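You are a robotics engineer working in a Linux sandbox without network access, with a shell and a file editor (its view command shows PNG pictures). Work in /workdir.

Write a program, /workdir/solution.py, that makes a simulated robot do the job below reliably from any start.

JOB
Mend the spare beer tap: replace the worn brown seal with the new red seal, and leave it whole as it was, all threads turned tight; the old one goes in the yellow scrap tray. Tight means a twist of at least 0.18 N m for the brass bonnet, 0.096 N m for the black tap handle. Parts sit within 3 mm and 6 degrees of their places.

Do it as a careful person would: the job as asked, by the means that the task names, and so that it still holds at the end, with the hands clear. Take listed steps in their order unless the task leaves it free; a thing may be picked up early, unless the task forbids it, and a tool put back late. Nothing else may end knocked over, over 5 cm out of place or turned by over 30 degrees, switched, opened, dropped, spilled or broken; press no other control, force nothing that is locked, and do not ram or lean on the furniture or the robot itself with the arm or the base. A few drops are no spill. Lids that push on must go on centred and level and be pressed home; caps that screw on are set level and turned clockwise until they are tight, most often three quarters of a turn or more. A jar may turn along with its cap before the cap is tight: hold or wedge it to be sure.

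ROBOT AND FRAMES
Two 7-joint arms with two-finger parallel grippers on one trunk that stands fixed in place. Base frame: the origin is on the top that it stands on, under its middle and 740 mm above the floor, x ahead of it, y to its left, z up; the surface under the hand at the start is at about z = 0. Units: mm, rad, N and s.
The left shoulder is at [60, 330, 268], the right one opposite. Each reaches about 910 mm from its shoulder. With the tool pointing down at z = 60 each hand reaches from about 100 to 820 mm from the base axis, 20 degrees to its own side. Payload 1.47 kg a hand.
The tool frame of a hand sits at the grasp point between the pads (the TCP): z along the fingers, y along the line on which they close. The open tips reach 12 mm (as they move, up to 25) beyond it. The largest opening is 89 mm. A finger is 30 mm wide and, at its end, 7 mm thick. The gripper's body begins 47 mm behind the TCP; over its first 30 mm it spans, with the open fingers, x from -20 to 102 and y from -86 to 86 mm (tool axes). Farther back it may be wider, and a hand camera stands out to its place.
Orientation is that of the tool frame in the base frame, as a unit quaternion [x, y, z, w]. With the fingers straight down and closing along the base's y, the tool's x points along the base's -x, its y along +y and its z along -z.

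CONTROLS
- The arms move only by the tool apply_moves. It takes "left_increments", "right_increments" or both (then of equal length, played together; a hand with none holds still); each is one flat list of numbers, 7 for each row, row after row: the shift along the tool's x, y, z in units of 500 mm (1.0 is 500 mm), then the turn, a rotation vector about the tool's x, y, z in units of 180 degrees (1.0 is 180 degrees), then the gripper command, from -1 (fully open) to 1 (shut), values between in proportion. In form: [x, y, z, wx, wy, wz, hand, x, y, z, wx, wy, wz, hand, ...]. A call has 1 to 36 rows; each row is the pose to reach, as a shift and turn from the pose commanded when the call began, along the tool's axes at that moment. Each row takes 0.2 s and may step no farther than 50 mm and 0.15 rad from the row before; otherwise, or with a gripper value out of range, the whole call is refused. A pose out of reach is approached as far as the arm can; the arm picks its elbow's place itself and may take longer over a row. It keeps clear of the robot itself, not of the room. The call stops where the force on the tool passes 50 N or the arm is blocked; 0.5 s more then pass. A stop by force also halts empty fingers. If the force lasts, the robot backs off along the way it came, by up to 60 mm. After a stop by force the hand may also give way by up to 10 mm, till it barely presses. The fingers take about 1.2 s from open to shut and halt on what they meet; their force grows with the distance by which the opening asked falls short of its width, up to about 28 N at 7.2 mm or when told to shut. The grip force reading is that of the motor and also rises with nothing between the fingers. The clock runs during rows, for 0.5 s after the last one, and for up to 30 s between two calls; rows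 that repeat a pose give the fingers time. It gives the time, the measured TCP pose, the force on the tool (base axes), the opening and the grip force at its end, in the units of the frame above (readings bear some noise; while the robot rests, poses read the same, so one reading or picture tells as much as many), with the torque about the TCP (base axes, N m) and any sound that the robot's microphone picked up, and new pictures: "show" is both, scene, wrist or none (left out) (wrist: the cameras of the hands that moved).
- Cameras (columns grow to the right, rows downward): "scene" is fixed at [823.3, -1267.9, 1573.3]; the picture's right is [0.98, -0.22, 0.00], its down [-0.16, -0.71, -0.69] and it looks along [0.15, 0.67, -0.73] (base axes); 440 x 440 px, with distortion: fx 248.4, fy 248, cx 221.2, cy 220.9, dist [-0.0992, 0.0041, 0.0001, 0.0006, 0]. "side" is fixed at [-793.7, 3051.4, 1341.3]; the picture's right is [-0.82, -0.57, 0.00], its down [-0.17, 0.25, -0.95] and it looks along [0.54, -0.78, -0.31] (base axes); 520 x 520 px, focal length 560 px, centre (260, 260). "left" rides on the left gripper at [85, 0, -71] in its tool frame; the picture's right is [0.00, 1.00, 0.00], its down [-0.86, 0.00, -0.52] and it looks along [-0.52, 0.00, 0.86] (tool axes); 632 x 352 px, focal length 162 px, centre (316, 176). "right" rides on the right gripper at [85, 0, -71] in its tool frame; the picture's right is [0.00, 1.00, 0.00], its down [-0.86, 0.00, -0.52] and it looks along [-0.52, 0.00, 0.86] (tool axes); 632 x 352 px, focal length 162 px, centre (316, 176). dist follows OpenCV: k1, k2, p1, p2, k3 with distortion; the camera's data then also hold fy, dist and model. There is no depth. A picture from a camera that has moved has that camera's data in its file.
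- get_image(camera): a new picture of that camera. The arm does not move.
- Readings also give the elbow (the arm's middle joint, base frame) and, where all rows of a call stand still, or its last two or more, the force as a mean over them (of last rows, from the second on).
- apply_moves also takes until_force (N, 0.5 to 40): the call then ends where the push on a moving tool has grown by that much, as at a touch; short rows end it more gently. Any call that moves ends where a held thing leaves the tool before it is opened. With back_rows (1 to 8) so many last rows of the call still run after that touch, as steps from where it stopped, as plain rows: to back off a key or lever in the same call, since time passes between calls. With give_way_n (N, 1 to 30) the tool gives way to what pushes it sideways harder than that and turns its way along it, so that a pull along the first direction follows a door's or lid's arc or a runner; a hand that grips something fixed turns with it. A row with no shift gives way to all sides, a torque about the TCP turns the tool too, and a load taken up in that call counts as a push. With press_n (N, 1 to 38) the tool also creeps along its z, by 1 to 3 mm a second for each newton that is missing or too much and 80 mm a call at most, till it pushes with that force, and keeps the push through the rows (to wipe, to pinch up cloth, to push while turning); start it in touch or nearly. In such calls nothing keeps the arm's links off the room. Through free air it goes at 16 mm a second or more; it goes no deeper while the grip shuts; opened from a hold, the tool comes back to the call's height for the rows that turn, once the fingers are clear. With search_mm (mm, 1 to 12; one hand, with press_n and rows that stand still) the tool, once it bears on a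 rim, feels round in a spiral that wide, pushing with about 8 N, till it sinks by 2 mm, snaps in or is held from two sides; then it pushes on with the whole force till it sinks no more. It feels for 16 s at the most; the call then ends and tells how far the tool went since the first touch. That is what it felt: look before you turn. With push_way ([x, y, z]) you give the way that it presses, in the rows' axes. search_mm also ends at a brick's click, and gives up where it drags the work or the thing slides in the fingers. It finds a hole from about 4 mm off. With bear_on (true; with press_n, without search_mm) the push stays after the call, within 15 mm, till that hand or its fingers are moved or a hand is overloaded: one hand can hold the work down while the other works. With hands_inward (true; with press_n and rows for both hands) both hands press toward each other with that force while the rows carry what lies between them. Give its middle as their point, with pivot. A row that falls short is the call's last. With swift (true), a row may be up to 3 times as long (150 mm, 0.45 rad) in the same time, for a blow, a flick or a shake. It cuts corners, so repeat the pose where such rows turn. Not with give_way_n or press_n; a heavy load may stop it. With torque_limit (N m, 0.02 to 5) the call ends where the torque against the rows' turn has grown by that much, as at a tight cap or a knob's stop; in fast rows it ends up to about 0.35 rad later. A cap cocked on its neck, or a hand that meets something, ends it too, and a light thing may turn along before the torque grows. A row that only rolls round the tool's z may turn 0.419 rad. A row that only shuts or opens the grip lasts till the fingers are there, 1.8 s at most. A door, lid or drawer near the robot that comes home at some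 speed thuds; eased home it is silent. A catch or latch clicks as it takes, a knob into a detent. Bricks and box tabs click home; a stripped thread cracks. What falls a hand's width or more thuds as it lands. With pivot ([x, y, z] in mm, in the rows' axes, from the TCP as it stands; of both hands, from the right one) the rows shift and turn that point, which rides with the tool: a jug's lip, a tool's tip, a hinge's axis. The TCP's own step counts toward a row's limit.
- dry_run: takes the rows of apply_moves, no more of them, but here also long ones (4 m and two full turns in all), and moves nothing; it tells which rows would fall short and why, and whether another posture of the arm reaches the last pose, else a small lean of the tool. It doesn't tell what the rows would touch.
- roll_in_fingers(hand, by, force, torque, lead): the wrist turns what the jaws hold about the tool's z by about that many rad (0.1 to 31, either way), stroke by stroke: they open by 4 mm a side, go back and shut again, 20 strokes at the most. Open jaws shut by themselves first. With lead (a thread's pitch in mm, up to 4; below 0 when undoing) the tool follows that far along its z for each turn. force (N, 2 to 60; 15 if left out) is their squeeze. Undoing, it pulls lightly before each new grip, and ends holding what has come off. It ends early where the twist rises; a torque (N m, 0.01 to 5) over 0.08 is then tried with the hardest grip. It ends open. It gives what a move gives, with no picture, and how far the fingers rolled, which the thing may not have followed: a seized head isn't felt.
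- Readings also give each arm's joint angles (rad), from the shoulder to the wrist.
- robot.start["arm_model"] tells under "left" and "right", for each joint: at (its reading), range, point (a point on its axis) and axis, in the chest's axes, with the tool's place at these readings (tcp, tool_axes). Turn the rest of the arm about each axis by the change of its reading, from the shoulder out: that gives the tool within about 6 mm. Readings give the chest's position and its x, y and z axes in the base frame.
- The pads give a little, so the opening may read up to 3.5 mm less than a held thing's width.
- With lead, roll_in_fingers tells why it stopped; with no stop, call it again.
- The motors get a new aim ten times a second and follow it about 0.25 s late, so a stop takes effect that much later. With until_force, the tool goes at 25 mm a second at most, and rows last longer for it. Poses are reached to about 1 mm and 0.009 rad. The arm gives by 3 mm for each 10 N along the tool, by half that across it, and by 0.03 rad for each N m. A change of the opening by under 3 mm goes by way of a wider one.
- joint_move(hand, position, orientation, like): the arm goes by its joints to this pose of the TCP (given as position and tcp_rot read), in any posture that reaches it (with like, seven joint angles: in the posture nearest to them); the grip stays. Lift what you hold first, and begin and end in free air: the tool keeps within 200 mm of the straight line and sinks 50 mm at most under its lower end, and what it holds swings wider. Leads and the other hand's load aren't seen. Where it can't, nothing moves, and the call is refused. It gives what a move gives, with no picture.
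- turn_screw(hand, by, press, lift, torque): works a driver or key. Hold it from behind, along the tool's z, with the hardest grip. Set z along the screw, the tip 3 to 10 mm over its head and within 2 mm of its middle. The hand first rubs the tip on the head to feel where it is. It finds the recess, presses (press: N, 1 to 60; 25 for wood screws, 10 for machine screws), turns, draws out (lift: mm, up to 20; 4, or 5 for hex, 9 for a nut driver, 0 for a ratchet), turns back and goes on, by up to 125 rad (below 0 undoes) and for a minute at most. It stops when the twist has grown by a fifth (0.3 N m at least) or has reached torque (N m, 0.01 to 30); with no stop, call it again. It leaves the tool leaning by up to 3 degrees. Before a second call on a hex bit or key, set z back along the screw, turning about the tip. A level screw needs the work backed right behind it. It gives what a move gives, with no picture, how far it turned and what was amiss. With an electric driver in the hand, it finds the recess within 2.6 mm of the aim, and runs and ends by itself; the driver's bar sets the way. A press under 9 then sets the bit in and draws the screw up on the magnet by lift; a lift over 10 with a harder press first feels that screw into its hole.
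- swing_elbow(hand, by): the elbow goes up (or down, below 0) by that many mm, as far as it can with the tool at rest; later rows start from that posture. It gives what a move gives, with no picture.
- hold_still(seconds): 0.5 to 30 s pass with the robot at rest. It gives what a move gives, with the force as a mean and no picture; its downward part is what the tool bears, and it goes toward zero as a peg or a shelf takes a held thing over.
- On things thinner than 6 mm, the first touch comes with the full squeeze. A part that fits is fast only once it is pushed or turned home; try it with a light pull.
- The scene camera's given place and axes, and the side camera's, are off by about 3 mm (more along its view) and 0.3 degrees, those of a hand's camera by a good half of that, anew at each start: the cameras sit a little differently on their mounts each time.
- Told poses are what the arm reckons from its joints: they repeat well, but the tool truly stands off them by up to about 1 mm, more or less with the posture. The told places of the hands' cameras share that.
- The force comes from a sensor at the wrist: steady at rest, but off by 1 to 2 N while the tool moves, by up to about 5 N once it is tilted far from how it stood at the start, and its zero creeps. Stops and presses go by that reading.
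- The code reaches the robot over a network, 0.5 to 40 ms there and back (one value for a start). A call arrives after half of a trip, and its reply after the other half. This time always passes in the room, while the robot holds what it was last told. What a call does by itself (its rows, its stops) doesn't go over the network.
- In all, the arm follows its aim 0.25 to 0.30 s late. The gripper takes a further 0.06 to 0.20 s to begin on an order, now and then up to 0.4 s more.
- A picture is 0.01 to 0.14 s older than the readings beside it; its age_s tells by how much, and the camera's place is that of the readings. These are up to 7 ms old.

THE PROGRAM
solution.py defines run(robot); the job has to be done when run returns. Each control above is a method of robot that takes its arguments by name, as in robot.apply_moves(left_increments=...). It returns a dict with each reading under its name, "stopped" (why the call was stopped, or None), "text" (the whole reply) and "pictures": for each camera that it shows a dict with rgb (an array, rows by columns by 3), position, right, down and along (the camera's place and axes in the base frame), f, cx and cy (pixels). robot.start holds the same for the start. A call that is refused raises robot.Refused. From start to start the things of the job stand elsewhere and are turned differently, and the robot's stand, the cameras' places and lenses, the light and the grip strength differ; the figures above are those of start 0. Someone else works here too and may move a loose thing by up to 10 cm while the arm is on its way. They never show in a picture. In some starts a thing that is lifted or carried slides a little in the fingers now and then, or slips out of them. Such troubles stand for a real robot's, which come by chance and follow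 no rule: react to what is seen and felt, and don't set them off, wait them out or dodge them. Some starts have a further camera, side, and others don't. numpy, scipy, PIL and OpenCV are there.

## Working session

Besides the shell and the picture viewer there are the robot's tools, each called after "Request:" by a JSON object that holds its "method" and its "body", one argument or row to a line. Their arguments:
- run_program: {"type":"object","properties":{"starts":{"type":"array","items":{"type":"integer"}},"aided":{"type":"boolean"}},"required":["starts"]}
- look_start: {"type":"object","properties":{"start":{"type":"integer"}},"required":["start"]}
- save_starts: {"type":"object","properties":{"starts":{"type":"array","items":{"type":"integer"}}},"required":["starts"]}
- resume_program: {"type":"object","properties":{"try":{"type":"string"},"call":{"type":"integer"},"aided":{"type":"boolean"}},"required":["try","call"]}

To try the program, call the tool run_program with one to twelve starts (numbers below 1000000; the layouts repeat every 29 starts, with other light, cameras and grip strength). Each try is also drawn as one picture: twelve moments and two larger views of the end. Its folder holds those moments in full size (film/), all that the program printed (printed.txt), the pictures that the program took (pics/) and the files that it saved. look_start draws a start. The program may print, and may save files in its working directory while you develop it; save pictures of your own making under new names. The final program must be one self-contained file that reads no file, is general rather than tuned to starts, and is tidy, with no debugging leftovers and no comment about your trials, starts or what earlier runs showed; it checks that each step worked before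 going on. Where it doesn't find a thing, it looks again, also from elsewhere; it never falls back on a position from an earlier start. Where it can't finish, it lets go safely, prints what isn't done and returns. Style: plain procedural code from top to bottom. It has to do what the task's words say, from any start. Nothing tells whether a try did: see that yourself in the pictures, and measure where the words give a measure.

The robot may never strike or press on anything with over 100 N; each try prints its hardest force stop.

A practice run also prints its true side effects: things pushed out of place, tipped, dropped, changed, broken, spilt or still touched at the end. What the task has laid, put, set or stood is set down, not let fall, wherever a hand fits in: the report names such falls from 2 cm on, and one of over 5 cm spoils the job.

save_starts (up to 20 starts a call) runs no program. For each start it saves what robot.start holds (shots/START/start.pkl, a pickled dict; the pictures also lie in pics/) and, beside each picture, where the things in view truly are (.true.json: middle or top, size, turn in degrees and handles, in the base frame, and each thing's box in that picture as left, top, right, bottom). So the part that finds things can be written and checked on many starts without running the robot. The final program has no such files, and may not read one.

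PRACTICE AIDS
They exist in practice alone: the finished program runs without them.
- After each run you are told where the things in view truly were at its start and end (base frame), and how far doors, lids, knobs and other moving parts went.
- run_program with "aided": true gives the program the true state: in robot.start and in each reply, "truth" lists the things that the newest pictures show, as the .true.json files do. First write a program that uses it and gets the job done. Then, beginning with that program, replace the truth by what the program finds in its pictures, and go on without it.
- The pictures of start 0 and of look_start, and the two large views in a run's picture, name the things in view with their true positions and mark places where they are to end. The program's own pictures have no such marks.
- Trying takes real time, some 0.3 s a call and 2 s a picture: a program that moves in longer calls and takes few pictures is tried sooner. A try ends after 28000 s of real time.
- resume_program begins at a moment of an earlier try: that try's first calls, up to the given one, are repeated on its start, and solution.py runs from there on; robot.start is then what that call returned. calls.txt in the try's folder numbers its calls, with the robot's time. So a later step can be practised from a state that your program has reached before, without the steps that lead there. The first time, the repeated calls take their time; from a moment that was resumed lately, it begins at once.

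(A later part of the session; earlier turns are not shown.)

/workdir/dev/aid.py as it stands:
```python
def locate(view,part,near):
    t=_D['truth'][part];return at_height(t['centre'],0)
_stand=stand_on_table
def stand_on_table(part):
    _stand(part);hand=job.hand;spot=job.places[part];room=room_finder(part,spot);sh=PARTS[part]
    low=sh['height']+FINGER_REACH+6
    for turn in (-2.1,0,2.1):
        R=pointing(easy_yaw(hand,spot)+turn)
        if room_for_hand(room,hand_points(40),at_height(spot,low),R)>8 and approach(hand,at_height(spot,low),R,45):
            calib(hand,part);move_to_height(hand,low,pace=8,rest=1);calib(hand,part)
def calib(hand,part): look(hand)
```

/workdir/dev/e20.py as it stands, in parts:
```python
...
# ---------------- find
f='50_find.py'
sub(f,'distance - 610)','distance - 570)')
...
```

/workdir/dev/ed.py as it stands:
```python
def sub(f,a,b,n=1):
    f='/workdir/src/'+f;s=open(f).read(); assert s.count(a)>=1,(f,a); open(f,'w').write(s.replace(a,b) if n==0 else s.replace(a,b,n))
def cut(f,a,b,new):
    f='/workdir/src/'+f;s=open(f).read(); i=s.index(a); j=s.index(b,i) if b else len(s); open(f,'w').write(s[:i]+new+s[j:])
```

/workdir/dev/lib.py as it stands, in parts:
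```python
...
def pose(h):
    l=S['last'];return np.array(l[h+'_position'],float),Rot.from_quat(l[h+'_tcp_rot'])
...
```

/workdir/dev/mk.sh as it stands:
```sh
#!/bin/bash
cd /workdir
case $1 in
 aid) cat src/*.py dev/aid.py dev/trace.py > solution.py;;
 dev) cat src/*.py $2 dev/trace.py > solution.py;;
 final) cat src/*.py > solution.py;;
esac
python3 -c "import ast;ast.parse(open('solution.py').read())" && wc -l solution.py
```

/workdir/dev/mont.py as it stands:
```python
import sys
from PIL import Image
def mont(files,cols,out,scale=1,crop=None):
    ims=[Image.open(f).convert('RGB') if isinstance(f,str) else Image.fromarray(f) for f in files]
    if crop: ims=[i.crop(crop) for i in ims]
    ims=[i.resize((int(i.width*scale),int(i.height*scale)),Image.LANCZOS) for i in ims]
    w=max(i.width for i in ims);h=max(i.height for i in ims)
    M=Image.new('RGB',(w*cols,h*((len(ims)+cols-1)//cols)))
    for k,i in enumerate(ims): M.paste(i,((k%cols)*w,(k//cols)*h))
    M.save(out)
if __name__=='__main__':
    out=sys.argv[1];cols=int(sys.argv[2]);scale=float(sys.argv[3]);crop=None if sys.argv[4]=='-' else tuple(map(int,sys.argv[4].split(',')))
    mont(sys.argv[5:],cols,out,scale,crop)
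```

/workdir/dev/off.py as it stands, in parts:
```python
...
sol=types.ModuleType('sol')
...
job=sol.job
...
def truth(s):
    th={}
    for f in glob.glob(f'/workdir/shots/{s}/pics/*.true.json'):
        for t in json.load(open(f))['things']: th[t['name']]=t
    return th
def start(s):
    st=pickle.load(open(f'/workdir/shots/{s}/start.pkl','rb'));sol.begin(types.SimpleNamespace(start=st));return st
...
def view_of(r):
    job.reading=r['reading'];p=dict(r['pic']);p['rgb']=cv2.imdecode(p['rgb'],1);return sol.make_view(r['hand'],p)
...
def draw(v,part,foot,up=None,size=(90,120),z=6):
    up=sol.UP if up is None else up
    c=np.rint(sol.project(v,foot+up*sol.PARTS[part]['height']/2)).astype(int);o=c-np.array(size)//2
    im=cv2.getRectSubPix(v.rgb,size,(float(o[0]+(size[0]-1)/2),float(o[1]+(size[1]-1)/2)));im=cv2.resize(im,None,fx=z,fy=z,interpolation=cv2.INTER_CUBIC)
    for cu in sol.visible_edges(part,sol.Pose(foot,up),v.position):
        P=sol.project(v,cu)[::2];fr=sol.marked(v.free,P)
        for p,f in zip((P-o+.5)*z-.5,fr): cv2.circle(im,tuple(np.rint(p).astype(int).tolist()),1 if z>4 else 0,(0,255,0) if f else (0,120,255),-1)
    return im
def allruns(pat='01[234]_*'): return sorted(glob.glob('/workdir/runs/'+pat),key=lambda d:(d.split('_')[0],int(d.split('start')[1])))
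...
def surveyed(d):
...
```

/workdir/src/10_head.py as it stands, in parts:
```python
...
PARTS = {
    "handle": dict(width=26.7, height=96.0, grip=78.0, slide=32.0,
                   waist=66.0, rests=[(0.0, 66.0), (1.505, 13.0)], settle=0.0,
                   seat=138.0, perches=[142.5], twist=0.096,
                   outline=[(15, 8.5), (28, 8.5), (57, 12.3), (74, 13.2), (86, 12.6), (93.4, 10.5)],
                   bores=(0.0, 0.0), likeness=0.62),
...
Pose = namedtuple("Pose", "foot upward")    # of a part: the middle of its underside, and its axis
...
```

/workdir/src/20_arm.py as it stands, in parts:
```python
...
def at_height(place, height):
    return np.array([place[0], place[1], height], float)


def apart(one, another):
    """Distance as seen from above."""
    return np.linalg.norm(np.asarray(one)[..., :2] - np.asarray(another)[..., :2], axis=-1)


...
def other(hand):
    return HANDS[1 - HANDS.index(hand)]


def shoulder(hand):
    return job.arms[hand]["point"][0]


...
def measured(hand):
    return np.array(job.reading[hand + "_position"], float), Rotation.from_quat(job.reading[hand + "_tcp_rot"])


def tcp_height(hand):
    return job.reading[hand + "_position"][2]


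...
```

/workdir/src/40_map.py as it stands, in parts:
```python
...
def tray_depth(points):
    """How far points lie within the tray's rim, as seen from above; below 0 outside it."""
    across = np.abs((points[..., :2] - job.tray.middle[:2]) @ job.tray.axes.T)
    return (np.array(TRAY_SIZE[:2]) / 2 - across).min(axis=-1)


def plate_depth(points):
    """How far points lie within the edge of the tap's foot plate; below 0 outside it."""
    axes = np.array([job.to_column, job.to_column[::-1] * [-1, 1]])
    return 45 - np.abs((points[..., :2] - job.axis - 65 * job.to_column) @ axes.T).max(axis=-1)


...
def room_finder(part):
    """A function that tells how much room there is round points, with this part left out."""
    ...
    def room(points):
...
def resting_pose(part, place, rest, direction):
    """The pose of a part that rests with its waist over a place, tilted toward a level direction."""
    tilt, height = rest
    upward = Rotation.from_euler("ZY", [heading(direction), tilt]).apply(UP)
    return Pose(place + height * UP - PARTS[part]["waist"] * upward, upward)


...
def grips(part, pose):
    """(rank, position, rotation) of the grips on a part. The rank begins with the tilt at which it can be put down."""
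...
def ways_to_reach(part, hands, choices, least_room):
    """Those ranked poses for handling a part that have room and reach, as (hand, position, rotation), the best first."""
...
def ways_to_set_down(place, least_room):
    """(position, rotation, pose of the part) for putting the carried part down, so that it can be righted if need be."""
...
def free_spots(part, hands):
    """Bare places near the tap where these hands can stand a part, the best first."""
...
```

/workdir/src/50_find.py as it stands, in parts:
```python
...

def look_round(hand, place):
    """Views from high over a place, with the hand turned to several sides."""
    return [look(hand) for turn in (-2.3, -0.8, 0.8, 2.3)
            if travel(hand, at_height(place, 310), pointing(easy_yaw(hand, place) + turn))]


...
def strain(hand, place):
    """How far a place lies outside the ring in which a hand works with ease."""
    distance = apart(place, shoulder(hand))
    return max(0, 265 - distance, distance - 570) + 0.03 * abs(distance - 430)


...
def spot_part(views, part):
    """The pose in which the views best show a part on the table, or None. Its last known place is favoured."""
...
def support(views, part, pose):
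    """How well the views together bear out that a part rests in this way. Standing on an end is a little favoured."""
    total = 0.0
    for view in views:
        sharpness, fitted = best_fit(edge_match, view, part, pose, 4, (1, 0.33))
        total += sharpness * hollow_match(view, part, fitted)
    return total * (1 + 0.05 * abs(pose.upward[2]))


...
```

```bash
cd /workdir/dev && python3 - <<'E'
from ed import *
sub('50_find.py','''    """How well the views together bear out that a part rests in this way. Standing on an end is a little favoured."""''','''    """How well the views together bear out this pose. A part that readily falls on its end is favoured there."""''')
sub('50_find.py','(1 + 0.05 * abs(pose.upward[2]))','(1 + 0.3 * PARTS[part]["settle"] * abs(pose.upward[2]))')
E
cat t16.py; ls ../runs | grep "^01[234]" | tr '\n' ' '
cat > t21.py <<'E'
from off import *
from types import SimpleNamespace as NS
rng=np.random.default_rng(0);seen=set()
for d in allruns('01[234]_*')[::-1]:
    s=int(d.split('start')[1])
    if s in seen or s%int(sys.argv[1])!=int(sys.argv[2]): continue
    seen.add(s)
    try: s,R,V=surveyed(d)
    except Exception as e: print(s,'skip',e);continue
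    if job.tray is None: print(s,'no tray');continue
    seal=sol.Pose(sol.at_height(truth(s)['new red seal']['centre'],0),sol.UP) if 'new red seal' in truth(s) else None
    job.hand=min(sol.HANDS,key=lambda h:sum(sol.strain(h,p) for p in [job.axis]*3+[job.tray.middle]+([seal.foot] if seal else [])))
    out=[];t0=time.time()
    for part,ri in (('bonnet',1),('bonnet',2),('handle',1))*2:
        job.places={'new seal':seal} if seal else {};job.on_tap=set();job.load=None;room=sol.room_finder(part)
        while True:
            p=sol.at_height(job.axis+rng.uniform(-200,200,2),0);P=sol.resting_pose(part,p,sol.PARTS[part]['rests'][ri],rng.normal(size=2))
            if p[0]>100 and room(np.array([p+sol.UP*13,P.foot])).min()>14 and sol.tray_depth(p)<-16 and sol.plate_depth(p)<0: break
        log=f'{part[0]}{ri}{(p[:2]-job.axis).round().astype(int)}'
        for step in range(5):
            job.places[part]=P;job.load=None
            w=next(sol.ways_to_reach(part,[job.hand,sol.other(job.hand)],sol.grips(part,P),-4),None)
            if w is None: log+=' NOGRIP';break
            h,pos,rot=w;job.load=NS(hand=h,part=part,foot=rot.inv().apply(P.foot-pos),upward=rot.inv().apply(P.upward));job.places.pop(part)
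            w=None
            for k,spot in enumerate(sol.free_spots(part,{h,job.hand})):
                w=next(sol.ways_to_set_down(spot,5),None)
                if w: break
            if w is None: log+=' NOSPOT';break
            P=w[2];log+=f' {h[0]}{k}'
            if P.upward[2]>.5: break
        out.append(log)
    print(s,job.hand[0],int(sol.apart(job.axis,sol.shoulder(job.hand))),' | '.join(out),f'{time.time()-t0:.0f}s',flush=True)
E
(python3 t21.py 2 0 > /tmp/a.txt 2>&1 & python3 t21.py 2 1 > /tmp/b.txt 2>&1; wait); cat /tmp/a.txt /tmp/b.txt
```

```text
from off import *
for d in allruns():
    s,R,V=surveyed(d)
    job.places['new seal']=sol.Pose(sol.at_height(job.axis,0),sol.UP);job.missing={'new seal'};job.places['new seal']=P=sol.spot_part(V,'new seal')
    places=[job.axis]*3+[job.tray.middle,P.foot];job.hand=h=min(sol.HANDS,key=lambda hand:sum(sol.strain(hand,p) for p in places))
    job.on_tap=set();out=[];t0=time.time()
    def desc(w,part):
        if w is None: return 'NONE'
        room=sol.room_finder(part);return f"{w[0][0]} lean {-np.arcsin(w[2].as_matrix()[2,0]):.2f} room {sol.room_for_hand(room,sol.hand_points(sol.PARTS[part]['width']+13),w[1],w[2]):.0f}"
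    def firstway(W): return next((w for w in W if sol.posture(w[0],sol.at_height(sol.lead_in(*w[1:]),290),w[2]) is not None),None)
    for p in('handle','bonnet','washer'):
        sp=next(sol.free_spots(p,{h}));job.places[p]=sol.Pose(sp,sol.UP);out.append((sp[:2]-job.axis).round().astype(int).tolist())
    tp=sol.Pose(job.tray.middle,sol.UP)
    out.append('tray '+desc(firstway(sol.ways_to_reach('worn seal',tp.foot,[h],[0.],lambda R:sol.grip_position('worn seal',tp,R))),'worn seal'))
    out.append('seal '+desc(firstway(sol.ways_to_reach('new seal',P.foot,[h,sol.other(h)],sol.LEANS,lambda R:sol.grip_position('new seal',P,R))),'new seal'))
    print(s,h,*out,round(time.time()-t0,1))
012_start0 012_start1 013_start10 013_start11 013_start12 013_start13 013_start2 013_start3 013_start4 013_start5 013_start6 013_start7 013_start8 013_start9 014_start14 014_start15 014_start16 014_start17 014_start18 014_start19 014_start20 014_start21 014_start22 014_start23 014_start25 014_start26 26 r 311 b1[ 55 -92] r0 r0 | b2[125 165] r0 r0 | h1[74 60] NOGRIP | b1[-146   89] l0 | b2[ 29 -71] r0 r0 | h1[-81  69] l0 6s
22 l 447 b1[171 187] l0 | b2[192 183] l1 l0 | h1[156 129] l0 r0 | b1[121 169] l0 | b2[  46 -189] l1 l0 | h1[-142  -37] l0 r0 10s
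20 l 434 b1[ 81 178] l0 l0 | b2[-176  -48] l0 l0 | h1[68 86] l1 l1 | b1[164  25] l0 | b2[10  9] NOGRIP | h1[  29 -197] l0 r0 9s
18 l 516 b1[ 36 -72] NOGRIP | b2[106 166] l0 l0 | h1[-172  148] l0 l0 | b1[-16   3] NOGRIP | b2[  32 -121] l0 l0 | h1[-70 198] l0 l0 7s
16 l 361 b1[-110  -55] l0 l0 | b2[-155  -37] l0 l0 | h1[193 138] l0 r0 | b1[-171  -10] r0 | b2[  35 -151] l0 l0 | h1[130 159] l0 r0 8s
14 r 499 b1[125 199] l0 r0 | b2[-43 101] r2 r0 | h1[-149   90] l0 r0 | b1[ 70 -55] NOGRIP | b2[153 116] r2 r0 | h1[ 86 160] l0 14s
12 r 281 b1[129  34] r0 r0 | b2[-171 -193] r1 r0 | h1[-107  100] l2 r0 | b1[-167  -59] r0 | b2[-184 -122] r1 r0 | h1[130  72] r1 r0 16s
10 r 458 b1[ 77 165] r0 | b2[  99 -165] r1 l0 | h1[-119  175] l0 | b1[-71 196] l0 | b2[-131   35] r2 r0 | h1[111 155] l0 10s
8 l 325 b1[  11 -109] l0 | b2[-156   50] l1 l0 | h1[-15 -85] l0 r0 | b1[  78 -122] l0 l0 | b2[ 12 136] l1 l0 | h1[ 71 -52] l2 r0 12s
6 l 361 b1[116  43] NOGRIP | b2[  2 126] l0 r0 | h1[-56  31] l0 | b1[55 70] l0 r0 | b2[18 45] l0 l0 | h1[ 26 194] l0 l0 9s
4 r 388 b1[-167  150] r0 | b2[159 184] r0 l0 | h1[133  61] NOGRIP | b1[-24 109] l0 | b2[-26 105] r0 l0 | h1[-122  112] r0 5s
2 l 447 b1[ 3 38] NOGRIP | b2[-21 -37] l1 l0 | h1[ 60 -94] l0 r0 | b1[-132 -140] l0 r1 | b2[  14 -134] l1 r0 | h1[-111  -87] NOGRIP 9s
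0 l 516 b1[-46  44] r0 | b2[  35 -148] l0 l0 | h1[166 101] l0 r0 | b1[-190 -126] l0 r0 | b2[ 10 -14] r0 l0 | h1[-74 -49] l0 r0 13s
25 r 474 b1[125 165] l0 | b2[ 46 -47] r2 r0 | h1[74 60] NOGRIP | b1[-146   89] r0 | b2[ 29 -71] r2 r0 | h1[-81  69] r0 r0 14s
23 l 396 b1[-24 182] r0 | b2[ 12 114] l1 l0 | h1[-23 172] l0 l0 | b1[  46 -189] l0 | b2[ 22 124] l1 l0 | h1[-142  -37] l0 l0 9s
21 l 516 b1[-176  -48] l0 r0 | b2[191 110] l1 l0 | h1[145 153] l0 r0 | b1[125  67] r0 | b2[164  25] l1 l0 | h1[  29 -197] r0 l0 11s
19 r 388 b1[ 36 -72] NOGRIP | b2[-171    0] r1 l0 | h1[-42 149] r0 r0 | b1[106 166] r0 | b2[-172  148] r1 l0 | h1[-16   3] NOGRIP 10s
17 r 295 b1[  32 -121] r0 l0 | b2[ -7 125] r0 r0 | h1[-70 198] r0 | b1[-31 151] r0 | b2[116 120] r0 r0 | h1[-155  -37] l0 r0 6s
15 l 491 b1[193 138] l0 | b2[190   1] l0 r0 | h1[-10 146] r0 l0 | b1[-171  -10] l0 r0 | b2[  35 -151] l0 l0 | h1[130 159] l0 6s
13 l 474 b1[125 199] l0 | b2[-43 101] l0 l1 l0 | h1[-149   90] l1 l0 | b1[-166   78] l0 r0 | b2[ 70 -55] r2 l0 | h1[-120    5] l0 r0 18s
11 l 396 b1[  23 -195] l0 l0 | b2[-139   36] l2 l0 | h1[ 86 160] l0 | b1[129  34] NOGRIP | b2[-171 -193] l2 l0 | h1[-107  100] l0 l0 13s
9 l 404 b1[-167  -59] l0 | b2[141 129] l1 l0 | h1[130  72] l0 r0 | b1[ 77 165] l1 l0 | b2[  99 -165] l1 l0 | h1[-119  175] r0 l1 13s
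7 l 396 b1[-71 196] l0 | b2[-131   35] l2 l0 | h1[  11 -109] l0 | b1[-156   50] r0 | b2[-15 -85] l3 r0 | h1[  78 -122] l0 l0 12s
5 l 474 b1[ 12 136] r0 | b2[ 71 -52] r1 l0 | h1[ 158 -181] l1 l0 | b1[116  43] NOGRIP | b2[  2 126] l1 l0 | h1[128 -41] NOGRIP 12s
3 l 396 b1[-56  31] l0 | b2[55 70] l0 l2 r0 | h1[-167  150] r0 l0 | b1[-195   -7] l0 | b2[159 184] l1 r0 | h1[133  61] l0 l0 14s
1 l 516 b1[-24 109] l0 | b2[-82  30] l0 l0 | h1[-26 105] r0 l0 | b1[-139 -120] l0 l0 | b2[-122  112] l0 l0 | h1[ 3 38] NOGRIP 7s
```

```bash
cd /workdir/dev && cat > drop.py <<'E'


# ======== practice only: let go of parts on purpose, to exercise the recovery ========
_co=check_outcome
_S={'load':None,'left':2,'count':0,'rng':None}
def check_outcome(trouble):
    L=job.load
    if _S['rng'] is None: _S['rng']=np.random.default_rng(int(job.robot.start['pictures']['left']['rgb'].sum())%100003)
    rng=_S['rng']
    if L is not None and L is not _S['load']:
        _S['load']=L;_S['count']=int(rng.integers(1,6)) if rng.random()<{'bonnet':.6,'handle':.4}.get(L.part,.2) and _S['left'] else -1
    if L is not None and not trouble and tcp_height(L.hand)>80 and apart(measured(L.hand)[0],job.axis)>30:
        _S['count']-=1
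        if _S['count']==0:
            _S['left']-=1;print('DROP',L.part,measured(L.hand)[0])
            for g in (-0.2,1): job.reading=job.robot.apply_moves(**{L.hand+'_increments':[0,0,0,0,0,0,g]})
    _co(trouble)
E
./mk.sh dev dev/drop.py
```

```text
1470 solution.py
```

Request:
{"method": "run_program", "body": {
  "starts": [8,21,25,10,17,24,27,28,11,4],
  "aided": true
}}

```text
start 8: the program ran to its end; ended at 877 s after 511 calls; force stops 0; side effects: none; picture: runs/017_start8/film.png
truly, at the start (base frame, mm): new red seal middle [180.0, 133.0, 4.0], turned -93.0 degrees; brass bonnet middle [280.0, 90.0, 114.0], turned -90.0 degrees; black tap handle middle [280.0, 90.0, 186.0], turned -90.0 degrees; scrap tray top [376.0, 277.0, 4.0], turned 138.0 degrees; beer tap leaflet middle [546.0, -81.0, 133.0], turned -89.0 degrees; peg board middle [210.0, -85.0, 10.0], turned -90.0 degrees; egg carrier middle [330.0, 460.0, 9.0], turned -90.0 degrees; egg stand leaflet middle [569.0, 670.0, 133.0], turned -90.0 degrees; long black stem middle [180.0, 470.0, 23.0], turned -90.0 degrees
truly, at the end (base frame, mm): brass bonnet middle [280.0, 90.0, 114.0], turned -48.0 degrees; black tap handle middle [280.0, 90.0, 186.0], turned -26.0 degrees; worn brown seal middle [375.0, 265.0, 8.0], turned -48.0 degrees; scrap tray top [376.0, 277.0, 4.0], turned 138.0 degrees; red vendor lid middle [180.0, -685.0, 16.0], turned -90.0 degrees; egg stand foot middle [300.0, 670.0, 65.0], turned -90.0 degrees; peanut vendor leaflet middle [409.0, -600.0, 133.0], turned -90.0 degrees; clear globe middle [180.0, -510.0, 46.0], turned -90.0 degrees; black gasket middle [-10.0, -685.0, 4.0], turned -90.0 degrees; pulp egg flat middle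 [270.0, 930.0, 9.0], turned -90.0 degrees
Trying again: the new seal needs a better grip for the tap.
DROP handle [299.9 -51.  137.7]
Trying again: the handle slipped out of the fingers.
The tap is mended.

start 21: the program ran to its end; ended at 885 s after 518 calls; force stops 0; side effects: none; picture: runs/017_start21/film.png
truly, at the start (base frame, mm): new red seal middle [324.0, 143.0, 4.0], turned -115.0 degrees; brass bonnet middle [330.0, -110.0, 114.0], turned -90.0 degrees; black tap handle middle [330.0, -110.0, 186.0], turned -90.0 degrees; scrap tray top [364.0, 36.0, 4.0], turned -23.0 degrees
truly, at the end (base frame, mm): brass bonnet middle [330.0, -110.0, 114.0], turned -29.0 degrees; black tap handle middle [330.0, -110.0, 186.0], turned -49.0 degrees; worn brown seal middle [370.0, 42.0, 8.0], turned 134.0 degrees; scrap tray top [364.0, 36.0, 4.0], turned -23.0 degrees; clear globe middle [230.0, -710.0, 46.0], turned -90.0 degrees; silver top ring middle [40.0, -710.0, 6.0], turned -90.0 degrees; red vendor lid middle [230.0, -885.0, 16.0], turned -90.0 degrees; pulp egg flat middle [320.0, 730.0, 9.0], turned -90.0 degrees; peanut vendor leaflet middle [459.0, -800.0, 133.0], turned -90.0 degrees; boiled egg middle [388.0, 696.0, 35.0], turned -90.0 degrees; black gasket middle [40.0, -885.0, 4.0], turned -90.0 degrees
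DROP handle [550.1 -10.2 117.1]
Trying again: the handle slipped out of the fingers.
DROP handle [553.2  -7.7 168. ]
Trying again: the handle slipped out of the fingers.
Trying again: the washer does not lie as it was last seen.
Trying again: the bonnet slipped out of the fingers.
Trying again: the bonnet slipped out of the fingers.
The tap is mended.

start 25: the program ran to its end; ended at 900 s after 490 calls; force stops 0; side effects: none; picture: runs/017_start25/film.png
truly, at the start (base frame, mm): new red seal middle [326.0, 2.0, 4.0], turned -50.0 degrees; brass bonnet middle [280.0, 90.0, 114.0], turned -90.0 degrees; black tap handle middle [280.0, 90.0, 186.0], turned -90.0 degrees; scrap tray top [250.0, 269.0, 4.0], turned -96.0 degrees; beer tap leaflet middle [485.0, -71.0, 133.0], turned -90.0 degrees
truly, at the end (base frame, mm): new red seal middle [326.0, 2.0, 4.0], turned -50.0 degrees; brass bonnet middle [427.0, 142.0, 16.0], turned 57.0 degrees; black tap handle middle [300.0, -170.0, 48.0], turned -70.0 degrees; scrap tray top [250.0, 269.0, 4.0], turned -96.0 degrees; blue salt shaker middle [180.0, 805.0, 32.0], turned -90.0 degrees; red vendor lid middle [180.0, -685.0, 16.0], turned -90.0 degrees; egg stand foot middle [300.0, 670.0, 65.0], turned -90.0 degrees; peanut vendor leaflet middle [409.0, -600.0, 133.0], turned -90.0 degrees; clear globe middle [180.0, -510.0, 46.0], turned -90.0 degrees; boiled egg middle [338.0, 896.0, 35.0], turned -90.0 degrees; black gasket middle [-10.0, -685.0, 4.0], turned -90.0 degrees; short brass stem middle [180.0, 535.0, 17.0], turned -90.0 degrees; pulp egg flat middle [270.0, 930.0, 9.0], turned -90.0 degrees
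Trying again: the bonnet slipped out of the fingers.
DROP bonnet [391.4 355.2 289.4]
Trying again: the bonnet slipped out of the fingers.
Trying again: the fingers met something beside the bonnet.
Trying again: the bonnet does not lie as it was last seen.
Trying again: the bonnet does not lie as it was last seen.
Trying again: the bonnet does not lie as it was last seen.
Trying again: no hand could get at the bonnet.
Trying again: the bonnet does not lie as it was last seen.
Trying again: no hand could get at the bonnet.
Trying again: the bonnet does not lie as it was last seen.
Trying again: no hand could get at the bonnet.
Stopped, because the bonnet was not found. Not done: take off the bonnet; take off the washer; lay the worn seal in the scrap tray; put on the new seal; put the washer back; screw the bonnet tight; screw the handle tight; check that the worn seal is in the scrap tray.

start 10: the program ran to its end; ended at 901 s after 522 calls; force stops 0; side effects: none; picture: runs/017_start10/film.png
truly, at the start (base frame, mm): new red seal middle [320.0, -10.0, 4.0], turned 10.0 degrees; brass bonnet middle [330.0, 40.0, 114.0], turned -90.0 degrees; black tap handle middle [330.0, 40.0, 186.0], turned -90.0 degrees; scrap tray top [307.0, 124.0, 4.0], turned -141.0 degrees; beer tap leaflet middle [543.0, -197.0, 133.0], turned -101.0 degrees; peg board middle [260.0, -135.0, 10.0], turned -90.0 degrees
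truly, at the end (base frame, mm): brass bonnet middle [330.0, 40.0, 114.0], turned -32.0 degrees; black tap handle middle [330.0, 40.0, 186.0], turned -44.0 degrees; worn brown seal middle [316.0, 123.0, 8.0], turned 28.0 degrees; scrap tray top [308.0, 124.0, 4.0], turned -141.0 degrees; red vendor lid middle [230.0, -735.0, 16.0], turned -90.0 degrees; clear globe middle [230.0, -560.0, 46.0], turned -90.0 degrees; black gasket middle [40.0, -735.0, 4.0], turned -90.0 degrees; peanut vendor leaflet middle [459.0, -650.0, 133.0], turned -90.0 degrees; pulp egg flat middle [320.0, 880.0, 9.0], turned -90.0 degrees
DROP handle [489.4 120.  162.1]
Trying again: the handle slipped out of the fingers.
DROP bonnet [ 349.2 -100.6  290.5]
Trying again: the bonnet slipped out of the fingers.
Trying again: the bonnet slipped out of the fingers.
Trying again: the bonnet does not lie as it was last seen.
Trying again: the new seal needs a better grip for the tap.
The tap is mended.

start 17: the program ran to its end; ended at 570 s after 323 calls; force stops 0; side effects: none; picture: runs/017_start17/film.png
truly, at the start (base frame, mm): new red seal middle [297.0, -228.0, 4.0], turned -177.0 degrees; brass bonnet middle [330.0, -210.0, 114.0], turned -90.0 degrees; black tap handle middle [330.0, -210.0, 186.0], turned -90.0 degrees; scrap tray top [146.0, -78.0, 4.0], turned 61.0 degrees
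truly, at the end (base frame, mm): new red seal middle [292.0, -228.0, 4.0], turned -175.0 degrees; white lever washer middle [350.0, -330.0, 4.0], turned -179.0 degrees; brass bonnet middle [530.0, -90.0, 14.0], turned -166.0 degrees; black tap handle middle [370.0, -70.0, 48.0], turned -144.0 degrees; worn brown seal middle [144.0, -77.0, 8.0], turned -119.0 degrees; scrap tray top [146.0, -78.0, 4.0], turned 61.0 degrees; clear globe middle [230.0, -810.0, 46.0], turned -90.0 degrees; silver top ring middle [40.0, -810.0, 6.0], turned -90.0 degrees; pulp egg flat middle [320.0, 630.0, 9.0], turned -90.0 degrees
Trying again: the new seal caught on something as it was lifted.
Trying again: no hand could get at the new seal.
Trying again: no hand could get at the new seal.
Trying again: no hand could get at the new seal.
Stopped, because the new seal was not found. Not done: put on the new seal; put the washer back; screw the bonnet tight; screw the handle tight; check that the worn seal is in the scrap tray.

start 24: the program ran to its end; ended at 765 s after 427 calls; force stops 0; side effects: none; picture: runs/017_start24/film.png
truly, at the start (base frame, mm): new red seal middle [446.0, 2.0, 4.0], turned -149.0 degrees; brass bonnet middle [330.0, -110.0, 114.0], turned -90.0 degrees; black tap handle middle [330.0, -110.0, 186.0], turned -90.0 degrees; scrap tray top [167.0, -42.0, 4.0], turned -71.0 degrees; brass salt holder middle [230.0, 195.0, 18.0], turned -90.0 degrees; yellow scrap tray middle [167.0, -42.0, 13.0], turned -71.0 degrees; peg board middle [260.0, -285.0, 10.0], turned -90.0 degrees; beer tap leaflet middle [558.0, -359.0, 133.0], turned -90.0 degrees; long black stem middle [230.0, 270.0, 23.0], turned -90.0 degrees; egg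 carrier middle [380.0, 260.0, 9.0], turned -90.0 degrees
truly, at the end (base frame, mm): brass bonnet middle [330.0, -110.0, 114.0], turned -50.0 degrees; black tap handle middle [330.0, -110.0, 186.0], turned -37.0 degrees; worn brown seal middle [173.0, -43.0, 8.0], turned -75.0 degrees; scrap tray top [167.0, -42.0, 4.0], turned -71.0 degrees; clear globe middle [230.0, -710.0, 46.0], turned -90.0 degrees; silver top ring middle [40.0, -710.0, 6.0], turned -90.0 degrees; red vendor lid middle [230.0, -885.0, 16.0], turned -90.0 degrees; pulp egg flat middle [320.0, 730.0, 9.0], turned -90.0 degrees; boiled egg middle [388.0, 696.0, 35.0], turned -90.0 degrees; peanut vendor leaflet middle [459.0, -800.0, 133.0], turned -90.0 degrees; black gasket middle [40.0, -885.0, 4.0], turned -90.0 degrees
DROP handle [289.9  89.6 162.2]
Trying again: the handle slipped out of the fingers.
DROP handle [290.5  88.  290. ]
Trying again: the handle slipped out of the fingers.
The tap is mended.

start 27: the program ran to its end; ended at 557 s after 316 calls; force stops 0; side effects: none; picture: runs/017_start27/film.png
truly, at the start (base frame, mm): new red seal middle [268.0, 199.0, 4.0], turned -101.0 degrees; brass bonnet middle [330.0, -10.0, 114.0], turned -90.0 degrees; black tap handle middle [330.0, -10.0, 186.0], turned -90.0 degrees; scrap tray top [266.0, 70.0, 4.0], turned -77.0 degrees; brass salt holder middle [230.0, 295.0, 18.0], turned -90.0 degrees
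truly, at the end (base frame, mm): new red seal middle [268.0, 199.0, 4.0], turned -101.0 degrees; brass bonnet middle [463.0, 87.0, 14.0], turned -138.0 degrees; black tap handle middle [350.0, -150.0, 48.0], turned 165.0 degrees; scrap tray top [266.0, 70.0, 4.0], turned -77.0 degrees; blue salt shaker middle [230.0, 705.0, 32.0], turned -90.0 degrees; clear globe middle [230.0, -610.0, 46.0], turned -90.0 degrees; red vendor lid middle [230.0, -785.0, 16.0], turned -90.0 degrees; black gasket middle [40.0, -785.0, 4.0], turned -90.0 degrees; peanut vendor leaflet middle [444.0, -712.0, 133.0], turned -88.0 degrees; boiled egg middle [388.0, 796.0, 35.0], turned -90.0 degrees; pulp egg flat middle [320.0, 830.0, 9.0], turned -90.0 degrees; silver top ring middle [40.0, -610.0, 6.0], turned -90.0 degrees
Trying again: the bonnet slipped out of the fingers.
DROP bonnet [430.3 130.2 150.6]
Trying again: the bonnet slipped out of the fingers.
Trying again: the bonnet does not lie as it was last seen.
Trying again: the bonnet does not lie as it was last seen.
Trying again: the bonnet does not lie as it was last seen.
Trying again: the bonnet does not lie as it was last seen.
Trying again: the bonnet does not lie as it was last seen.
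Trying again: the bonnet does not lie as it was last seen.
Trying again: the bonnet does not lie as it was last seen.
Trying again: the bonnet does not lie as it was last seen.
Trying again: the bonnet does not lie as it was last seen.
Trying again: the bonnet does not lie as it was last seen.
Trying again: the bonnet does not lie as it was last seen.
Trying again: the bonnet does not lie as it was last seen.
Trying again: the bonnet does not lie as it was last seen.
Trying again: the bonnet does not lie as it was last seen.
Stopped, because there were too many setbacks. Not done: take off the bonnet; take off the washer; lay the worn seal in the scrap tray; put on the new seal; put the washer back; screw the bonnet tight; screw the handle tight; check that the worn seal is in the scrap tray.

start 28: the program ran to its end; ended at 593 s after 347 calls; force stops 0; side effects: none; picture: runs/017_start28/film.png
truly, at the start (base frame, mm): new red seal middle [233.0, 117.0, 4.0], turned 135.0 degrees; brass bonnet middle [330.0, -110.0, 114.0], turned -90.0 degrees; black tap handle middle [330.0, -110.0, 186.0], turned -90.0 degrees; scrap tray top [339.0, 37.0, 4.0], turned 156.0 degrees
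truly, at the end (base frame, mm): new red seal middle [233.0, 117.0, 4.0], turned 135.0 degrees; brass bonnet middle [526.0, 18.0, 17.0], turned 120.0 degrees; black tap handle middle [350.0, -250.0, 48.0], turned 164.0 degrees; worn brown seal middle [330.0, -110.0, 112.0], turned -90.0 degrees; scrap tray top [339.0, 37.0, 4.0], turned 156.0 degrees; clear globe middle [230.0, -710.0, 46.0], turned -90.0 degrees; silver top ring middle [40.0, -710.0, 6.0], turned -90.0 degrees; red vendor lid middle [230.0, -885.0, 16.0], turned -90.0 degrees; pulp egg flat middle [320.0, 730.0, 9.0], turned -90.0 degrees; boiled egg middle [388.0, 696.0, 35.0], turned -90.0 degrees; peanut vendor leaflet middle [459.0, -800.0, 133.0], turned -90.0 degrees; black gasket middle [40.0, -885.0, 4.0], turned -90.0 degrees
DROP bonnet [530.4   9.8 141.2]
Trying again: the bonnet slipped out of the fingers.
DROP bonnet [530.2   9.7 290.3]
Trying again: the bonnet slipped out of the fingers.
Trying again: the bonnet does not lie as it was last seen.
Trying again: the bonnet does not stand upright yet.
Trying again: the bonnet does not lie as it was last seen.
Trying again: the bonnet does not lie as it was last seen.
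Trying again: the bonnet does not lie as it was last seen.
Trying again: the bonnet does not stand upright yet.
Trying again: the bonnet does not lie as it was last seen.
Trying again: the bonnet does not lie as it was last seen.
Trying again: the bonnet does not lie as it was last seen.
Trying again: the bonnet does not lie as it was last seen.
Trying again: the bonnet does not lie as it was last seen.
Trying again: the bonnet does not lie as it was last seen.
Trying again: the bonnet does not lie as it was last seen.
Trying again: the bonnet does not lie as it was last seen.
Stopped, because there were too many setbacks. Not done: take off the bonnet; take off the washer; lay the worn seal in the scrap tray; put on the new seal; put the washer back; screw the bonnet tight; screw the handle tight; check that the worn seal is in the scrap tray.

start 11: the program ran to its end; ended at 953 s after 554 calls; force stops 0; side effects: none; picture: runs/017_start11/film.png
truly, at the start (base frame, mm): new red seal middle [354.0, 165.0, 4.0], turned -168.0 degrees; brass bonnet middle [330.0, 40.0, 114.0], turned -90.0 degrees; black tap handle middle [330.0, 40.0, 186.0], turned -90.0 degrees; scrap tray top [490.0, 163.0, 4.0], turned -124.0 degrees; brass salt holder middle [230.0, 345.0, 18.0], turned -90.0 degrees
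truly, at the end (base frame, mm): brass bonnet middle [330.0, 40.0, 114.0], turned -41.0 degrees; black tap handle middle [330.0, 40.0, 186.0], turned -28.0 degrees; worn brown seal middle [489.0, 161.0, 8.0], turned -120.0 degrees; scrap tray top [491.0, 163.0, 4.0], turned -124.0 degrees; red vendor lid middle [230.0, -735.0, 16.0], turned -90.0 degrees; clear globe middle [230.0, -560.0, 46.0], turned -90.0 degrees; black gasket middle [40.0, -735.0, 4.0], turned -90.0 degrees; peanut vendor leaflet middle [459.0, -650.0, 133.0], turned -90.0 degrees; pulp egg flat middle [320.0, 880.0, 9.0], turned -90.0 degrees
DROP washer [331.6 278.6 290. ]
Trying again: the washer slipped out of the fingers.
Trying again: the bonnet's thread did not take.
Trying again: the bonnet's thread did not take.
DROP handle [ 353.7 -100.1  289.8]
Trying again: the handle slipped out of the fingers.
The tap is mended.

start 4: the program ran to its end; ended at 760 s after 436 calls; force stops 0; side effects: none; picture: runs/017_start4/film.png
truly, at the start (base frame, mm): new red seal middle [278.0, 55.0, 4.0], turned -3.0 degrees; brass bonnet middle [280.0, -10.0, 114.0], turned -90.0 degrees; black tap handle middle [280.0, -10.0, 186.0], turned -90.0 degrees; scrap tray top [166.0, 11.0, 4.0], turned -169.0 degrees; beer tap leaflet middle [507.0, -175.0, 133.0], turned -84.0 degrees
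truly, at the end (base frame, mm): new red seal middle [280.0, -10.0, 112.0], turned -111.0 degrees; brass bonnet middle [280.0, -10.0, 114.0], turned -41.0 degrees; black tap handle middle [280.0, -10.0, 186.0], turned -31.0 degrees; scrap tray top [166.0, 11.0, 4.0], turned -169.0 degrees; blue salt shaker middle [180.0, 705.0, 32.0], turned -90.0 degrees; clear globe middle [180.0, -610.0, 46.0], turned -90.0 degrees; red vendor lid middle [180.0, -785.0, 16.0], turned -90.0 degrees; peanut vendor leaflet middle [409.0, -700.0, 133.0], turned -90.0 degrees; boiled egg middle [338.0, 796.0, 35.0], turned -90.0 degrees; pulp egg flat middle [270.0, 830.0, 9.0], turned -90.0 degrees; black gasket middle [-10.0, -785.0, 4.0], turned -90.0 degrees; silver top ring middle [-10.0, -610.0, 6.0], turned -90.0 degrees
Trying again: the washer does not lie as it was last seen.
DROP bonnet [341.3 151.5  90.2]
Trying again: the bonnet slipped out of the fingers.
The tap is mended.
```

```bash
cd /workdir; cat > dev/sp.sh <<'E'
#!/bin/bash
# sp.sh rundir part from to
grep -n "#####\|REFUSED\|SPOT" /workdir/runs/$1/trace.txt | grep "#####\|REFUSED\|SPOT $2" | sed 's/array//g; s/  */ /g; s/Trying again: //; s/[()]//g' | cut -c1-130 | sed -n "${3:-1},${4:-40}p"
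E
chmod +x dev/sp.sh; dev/sp.sh 017_start25 bonnet 1 24; echo; dev/sp.sh 017_start27 bonnet 1 16; echo; dev/sp.sh 017_start28 bonnet 1 32
```

```text
134:##### the bonnet slipped out of the fingers.
136: SPOT bonnet None true [280.0, 90.0, 114.0], 0
145: SPOT bonnet [331.44, 339.05, 14. ], [ 0., 0., -1.] true [333.0, 338.0, 14.0], 180
154: SPOT bonnet [333.79, 339.67, 14. ], [ 0., 0., -1.] true [333.0, 338.0, 14.0], 180
157: SPOT bonnet [332.75, 339.37, 14. ], [ 0., 0., -1.] true [333.0, 338.0, 14.0], 180
164:##### DROP bonnet [391.4 355.2 289.4]
167:##### the bonnet slipped out of the fingers.
169: SPOT bonnet None true [333.0, 338.0, 14.0], 180
171: SPOT bonnet None true [333.0, 338.0, 14.0], 180
181: SPOT bonnet [423.11, 143.8 , 14. ], [ 0., 0., -1.] true [424.0, 145.0, 16.0], 169
189: SPOT bonnet [424.3 , 142.76, 14. ], [ 0., 0., -1.] true [424.0, 145.0, 16.0], 169
192: SPOT bonnet [424.6 , 141.55, 14. ], [ 0., 0., -1.] true [424.0, 145.0, 16.0], 169
195:##### the fingers met something beside the bonnet.
198: SPOT bonnet None true [424.0, 145.0, 16.0], 169
208: SPOT bonnet None true [425.0, 144.0, 16.0], 170
218: SPOT bonnet [424.97, 142.44, 14. ], [ 0., 0., -1.] true [425.0, 144.0, 16.0], 170
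226: SPOT bonnet [424.27, 140.92, 13.5 ], [0., 0., 1.] true [425.0, 144.0, 16.0], 170
227:##### the bonnet does not lie as it was last seen.
238: SPOT bonnet [424.94, 142.45, 14. ], [ 0., 0., -1.] true [425.0, 144.0, 16.0], 170
239:##### the bonnet does not lie as it was last seen.
250: SPOT bonnet [427.11, 138.3 , 13.5 ], [0., 0., 1.] true [427.0, 142.0, 16.0], 171
251:##### the bonnet does not lie as it was last seen.
254:##### no hand could get at the bonnet.
255: SPOT bonnet None true [427.0, 142.0, 16.0], 171

137:##### the bonnet slipped out of the fingers.
139: SPOT bonnet None true [330.0, -10.0, 114.0], 0
148: SPOT bonnet [389.77, 97.44, 13.5 ], [0., 0., 1.] true [389.0, 98.0, 14.0], 0
156: SPOT bonnet [389.86, 97.99, 13.5 ], [0., 0., 1.] true [389.0, 98.0, 14.0], 0
159: SPOT bonnet [389.43, 97.89, 13.5 ], [0., 0., 1.] true [389.0, 98.0, 14.0], 0
169:##### DROP bonnet [430.3 130.2 150.6]
172:##### the bonnet slipped out of the fingers.
175: SPOT bonnet None true [389.0, 98.0, 14.0], 0
184: SPOT bonnet [462.53, 87.11, 14. ], [ 0., 0., -1.] true [463.0, 87.0, 14.0], 180
192: SPOT bonnet [462.93, 86.81, 14. ], [ 0., 0., -1.] true [463.0, 87.0, 14.0], 180
195: SPOT bonnet [460.69, 89.52, 16.5 ], [ 0.97, -0.26, 0. ] true [463.0, 87.0, 14.0], 180
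196:##### the bonnet does not lie as it was last seen.
206: SPOT bonnet [463.67, 86.64, 14. ], [ 0., 0., -1.] true [463.0, 87.0, 14.0], 180
207:##### the bonnet does not lie as it was last seen.
217: SPOT bonnet [460.8 , 83.07, 16.5 ], [1., 0., 0.] true [463.0, 87.0, 14.0], 180
218:##### the bonnet does not lie as it was last seen.

135:##### DROP bonnet [530.4 9.8 141.2]
138:##### the bonnet slipped out of the fingers.
141: SPOT bonnet None true [330.0, -110.0, 114.0], 0
150: SPOT bonnet [519.93, 5.45, 13.5 ], [0., 0., 1.] true [519.0, 5.0, 14.0], 0
158: SPOT bonnet [518.97, 4.94, 13.5 ], [0., 0., 1.] true [519.0, 5.0, 14.0], 0
161: SPOT bonnet [518.62, 4.77, 13.5 ], [0., 0., 1.] true [519.0, 5.0, 14.0], 0
169:##### DROP bonnet [530.2 9.7 290.3]
172:##### the bonnet slipped out of the fingers.
174: SPOT bonnet None true [519.0, 5.0, 14.0], 0
183: SPOT bonnet [540.07, -52.13, 13.5 ], [0., 0., 1.] true [537.0, -51.0, 14.0], 180
191: SPOT bonnet [535.78, -49.42, 14. ], [ 0., 0., -1.] true [537.0, -51.0, 14.0], 180
192:##### the bonnet does not lie as it was last seen.
202: SPOT bonnet [535.39, -51.41, 14. ], [ 0., 0., -1.] true [537.0, -51.0, 14.0], 180
205: SPOT bonnet [535.31, -49.32, 14. ], [ 0., 0., -1.] true [537.0, -51.0, 14.0], 180
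225: SPOT bonnet [531.49, 31.57, 16.5 ], [-0.5 , -0.87, 0. ] true [532.0, 29.0, 17.0], 90
226:##### the bonnet does not stand upright yet.
236: SPOT bonnet [532.64, 29.61, 16.5 ], [ 0.87, -0.5 , 0. ] true [532.0, 29.0, 17.0], 90
237:##### the bonnet does not lie as it was last seen.
247: SPOT bonnet [531.77, 30.56, 16.5 ], [0.5 , 0.87, 0. ] true [532.0, 29.0, 17.0], 90
248:##### the bonnet does not lie as it was last seen.
259: SPOT bonnet [533.63, 30.27, 16.5 ], [ 0.87, -0.5 , 0. ] true [532.0, 29.0, 17.0], 90
260:##### the bonnet does not lie as it was last seen.
271: SPOT bonnet [531.9 , 29.33, 16.5 ], [ 0.87, -0.5 , 0. ] true [532.0, 29.0, 17.0], 90
274: SPOT bonnet [531.48, 29.57, 16.5 ], [ 0.87, -0.5 , 0. ] true [532.0, 29.0, 17.0], 90
292: SPOT bonnet [524.72, 17.24, 16.5 ], [ 0.5 , -0.87, 0. ] true [526.0, 18.0, 17.0], 90
293:##### the bonnet does not stand upright yet.
303: SPOT bonnet [525.6 , 17.83, 16.5 ], [0.87, 0.5 , 0. ] true [526.0, 18.0, 17.0], 90
304:##### the bonnet does not lie as it was last seen.
315: SPOT bonnet [520.81, 15.18, 16.5 ], [-0.87, -0.5 , 0. ] true [526.0, 18.0, 17.0], 90
316:##### the bonnet does not lie as it was last seen.
326: SPOT bonnet [525.67, 17.33, 16.5 ], [-0.92, -0.38, 0. ] true [526.0, 18.0, 17.0], 90
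329: SPOT bonnet [525.71, 17.71, 16.5 ], [0.87, 0.5 , 0. ] true [526.0, 18.0, 17.0], 90
```

```bash
cd /workdir/dev && cat > t22.py <<'E'
# montage of close views of a part with the fit: t22.py part run:from:to ...
from off import *
part=sys.argv[1];ims=[]
for a in sys.argv[2:]:
    run,lo,hi=a.split(':');s,R,V=surveyed('/workdir/runs/'+run)
    for r in R:
        if r['part']!=part or r['held'] or 'look_round' in r['names'] or not int(lo)<=r['n']<=int(hi): continue
        job.places={k:sol.Pose(r['places'][k],r['ups'][k]) for k in r['places']};job.on_tap=set();job.dropped={part};job.missing=set();job.camera_shifts[r['hand']]=r['shift']
        v=view_of(r);P=sol.spot_part([v],part);t=r['truth'].get(part)
        Q=P or job.places[part];n=120 if part=='handle' else 60
        im=draw(v,part,Q.foot,Q.upward,(n,n),240//n)
        cv2.putText(im,f"{s}:{r['n']} t{t and t['tilt']} l{-np.arcsin(v.tool[1].as_matrix()[2,0]):.2f} {'NONE' if P is None else ''}",(2,12),0,.45,(255,255,255));ims.append(im)
while len(ims)%6: ims.append(np.zeros_like(ims[0]))
cv2.imwrite('/workdir/view/b22.png',np.vstack([np.hstack(ims[i:i+6]) for i in range(0,len(ims),6)])[...,::-1])
E
python3 t22.py bonnet 017_start25:170:240 017_start27:180:208 017_start28:210:305
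```

```text
(no output)
```

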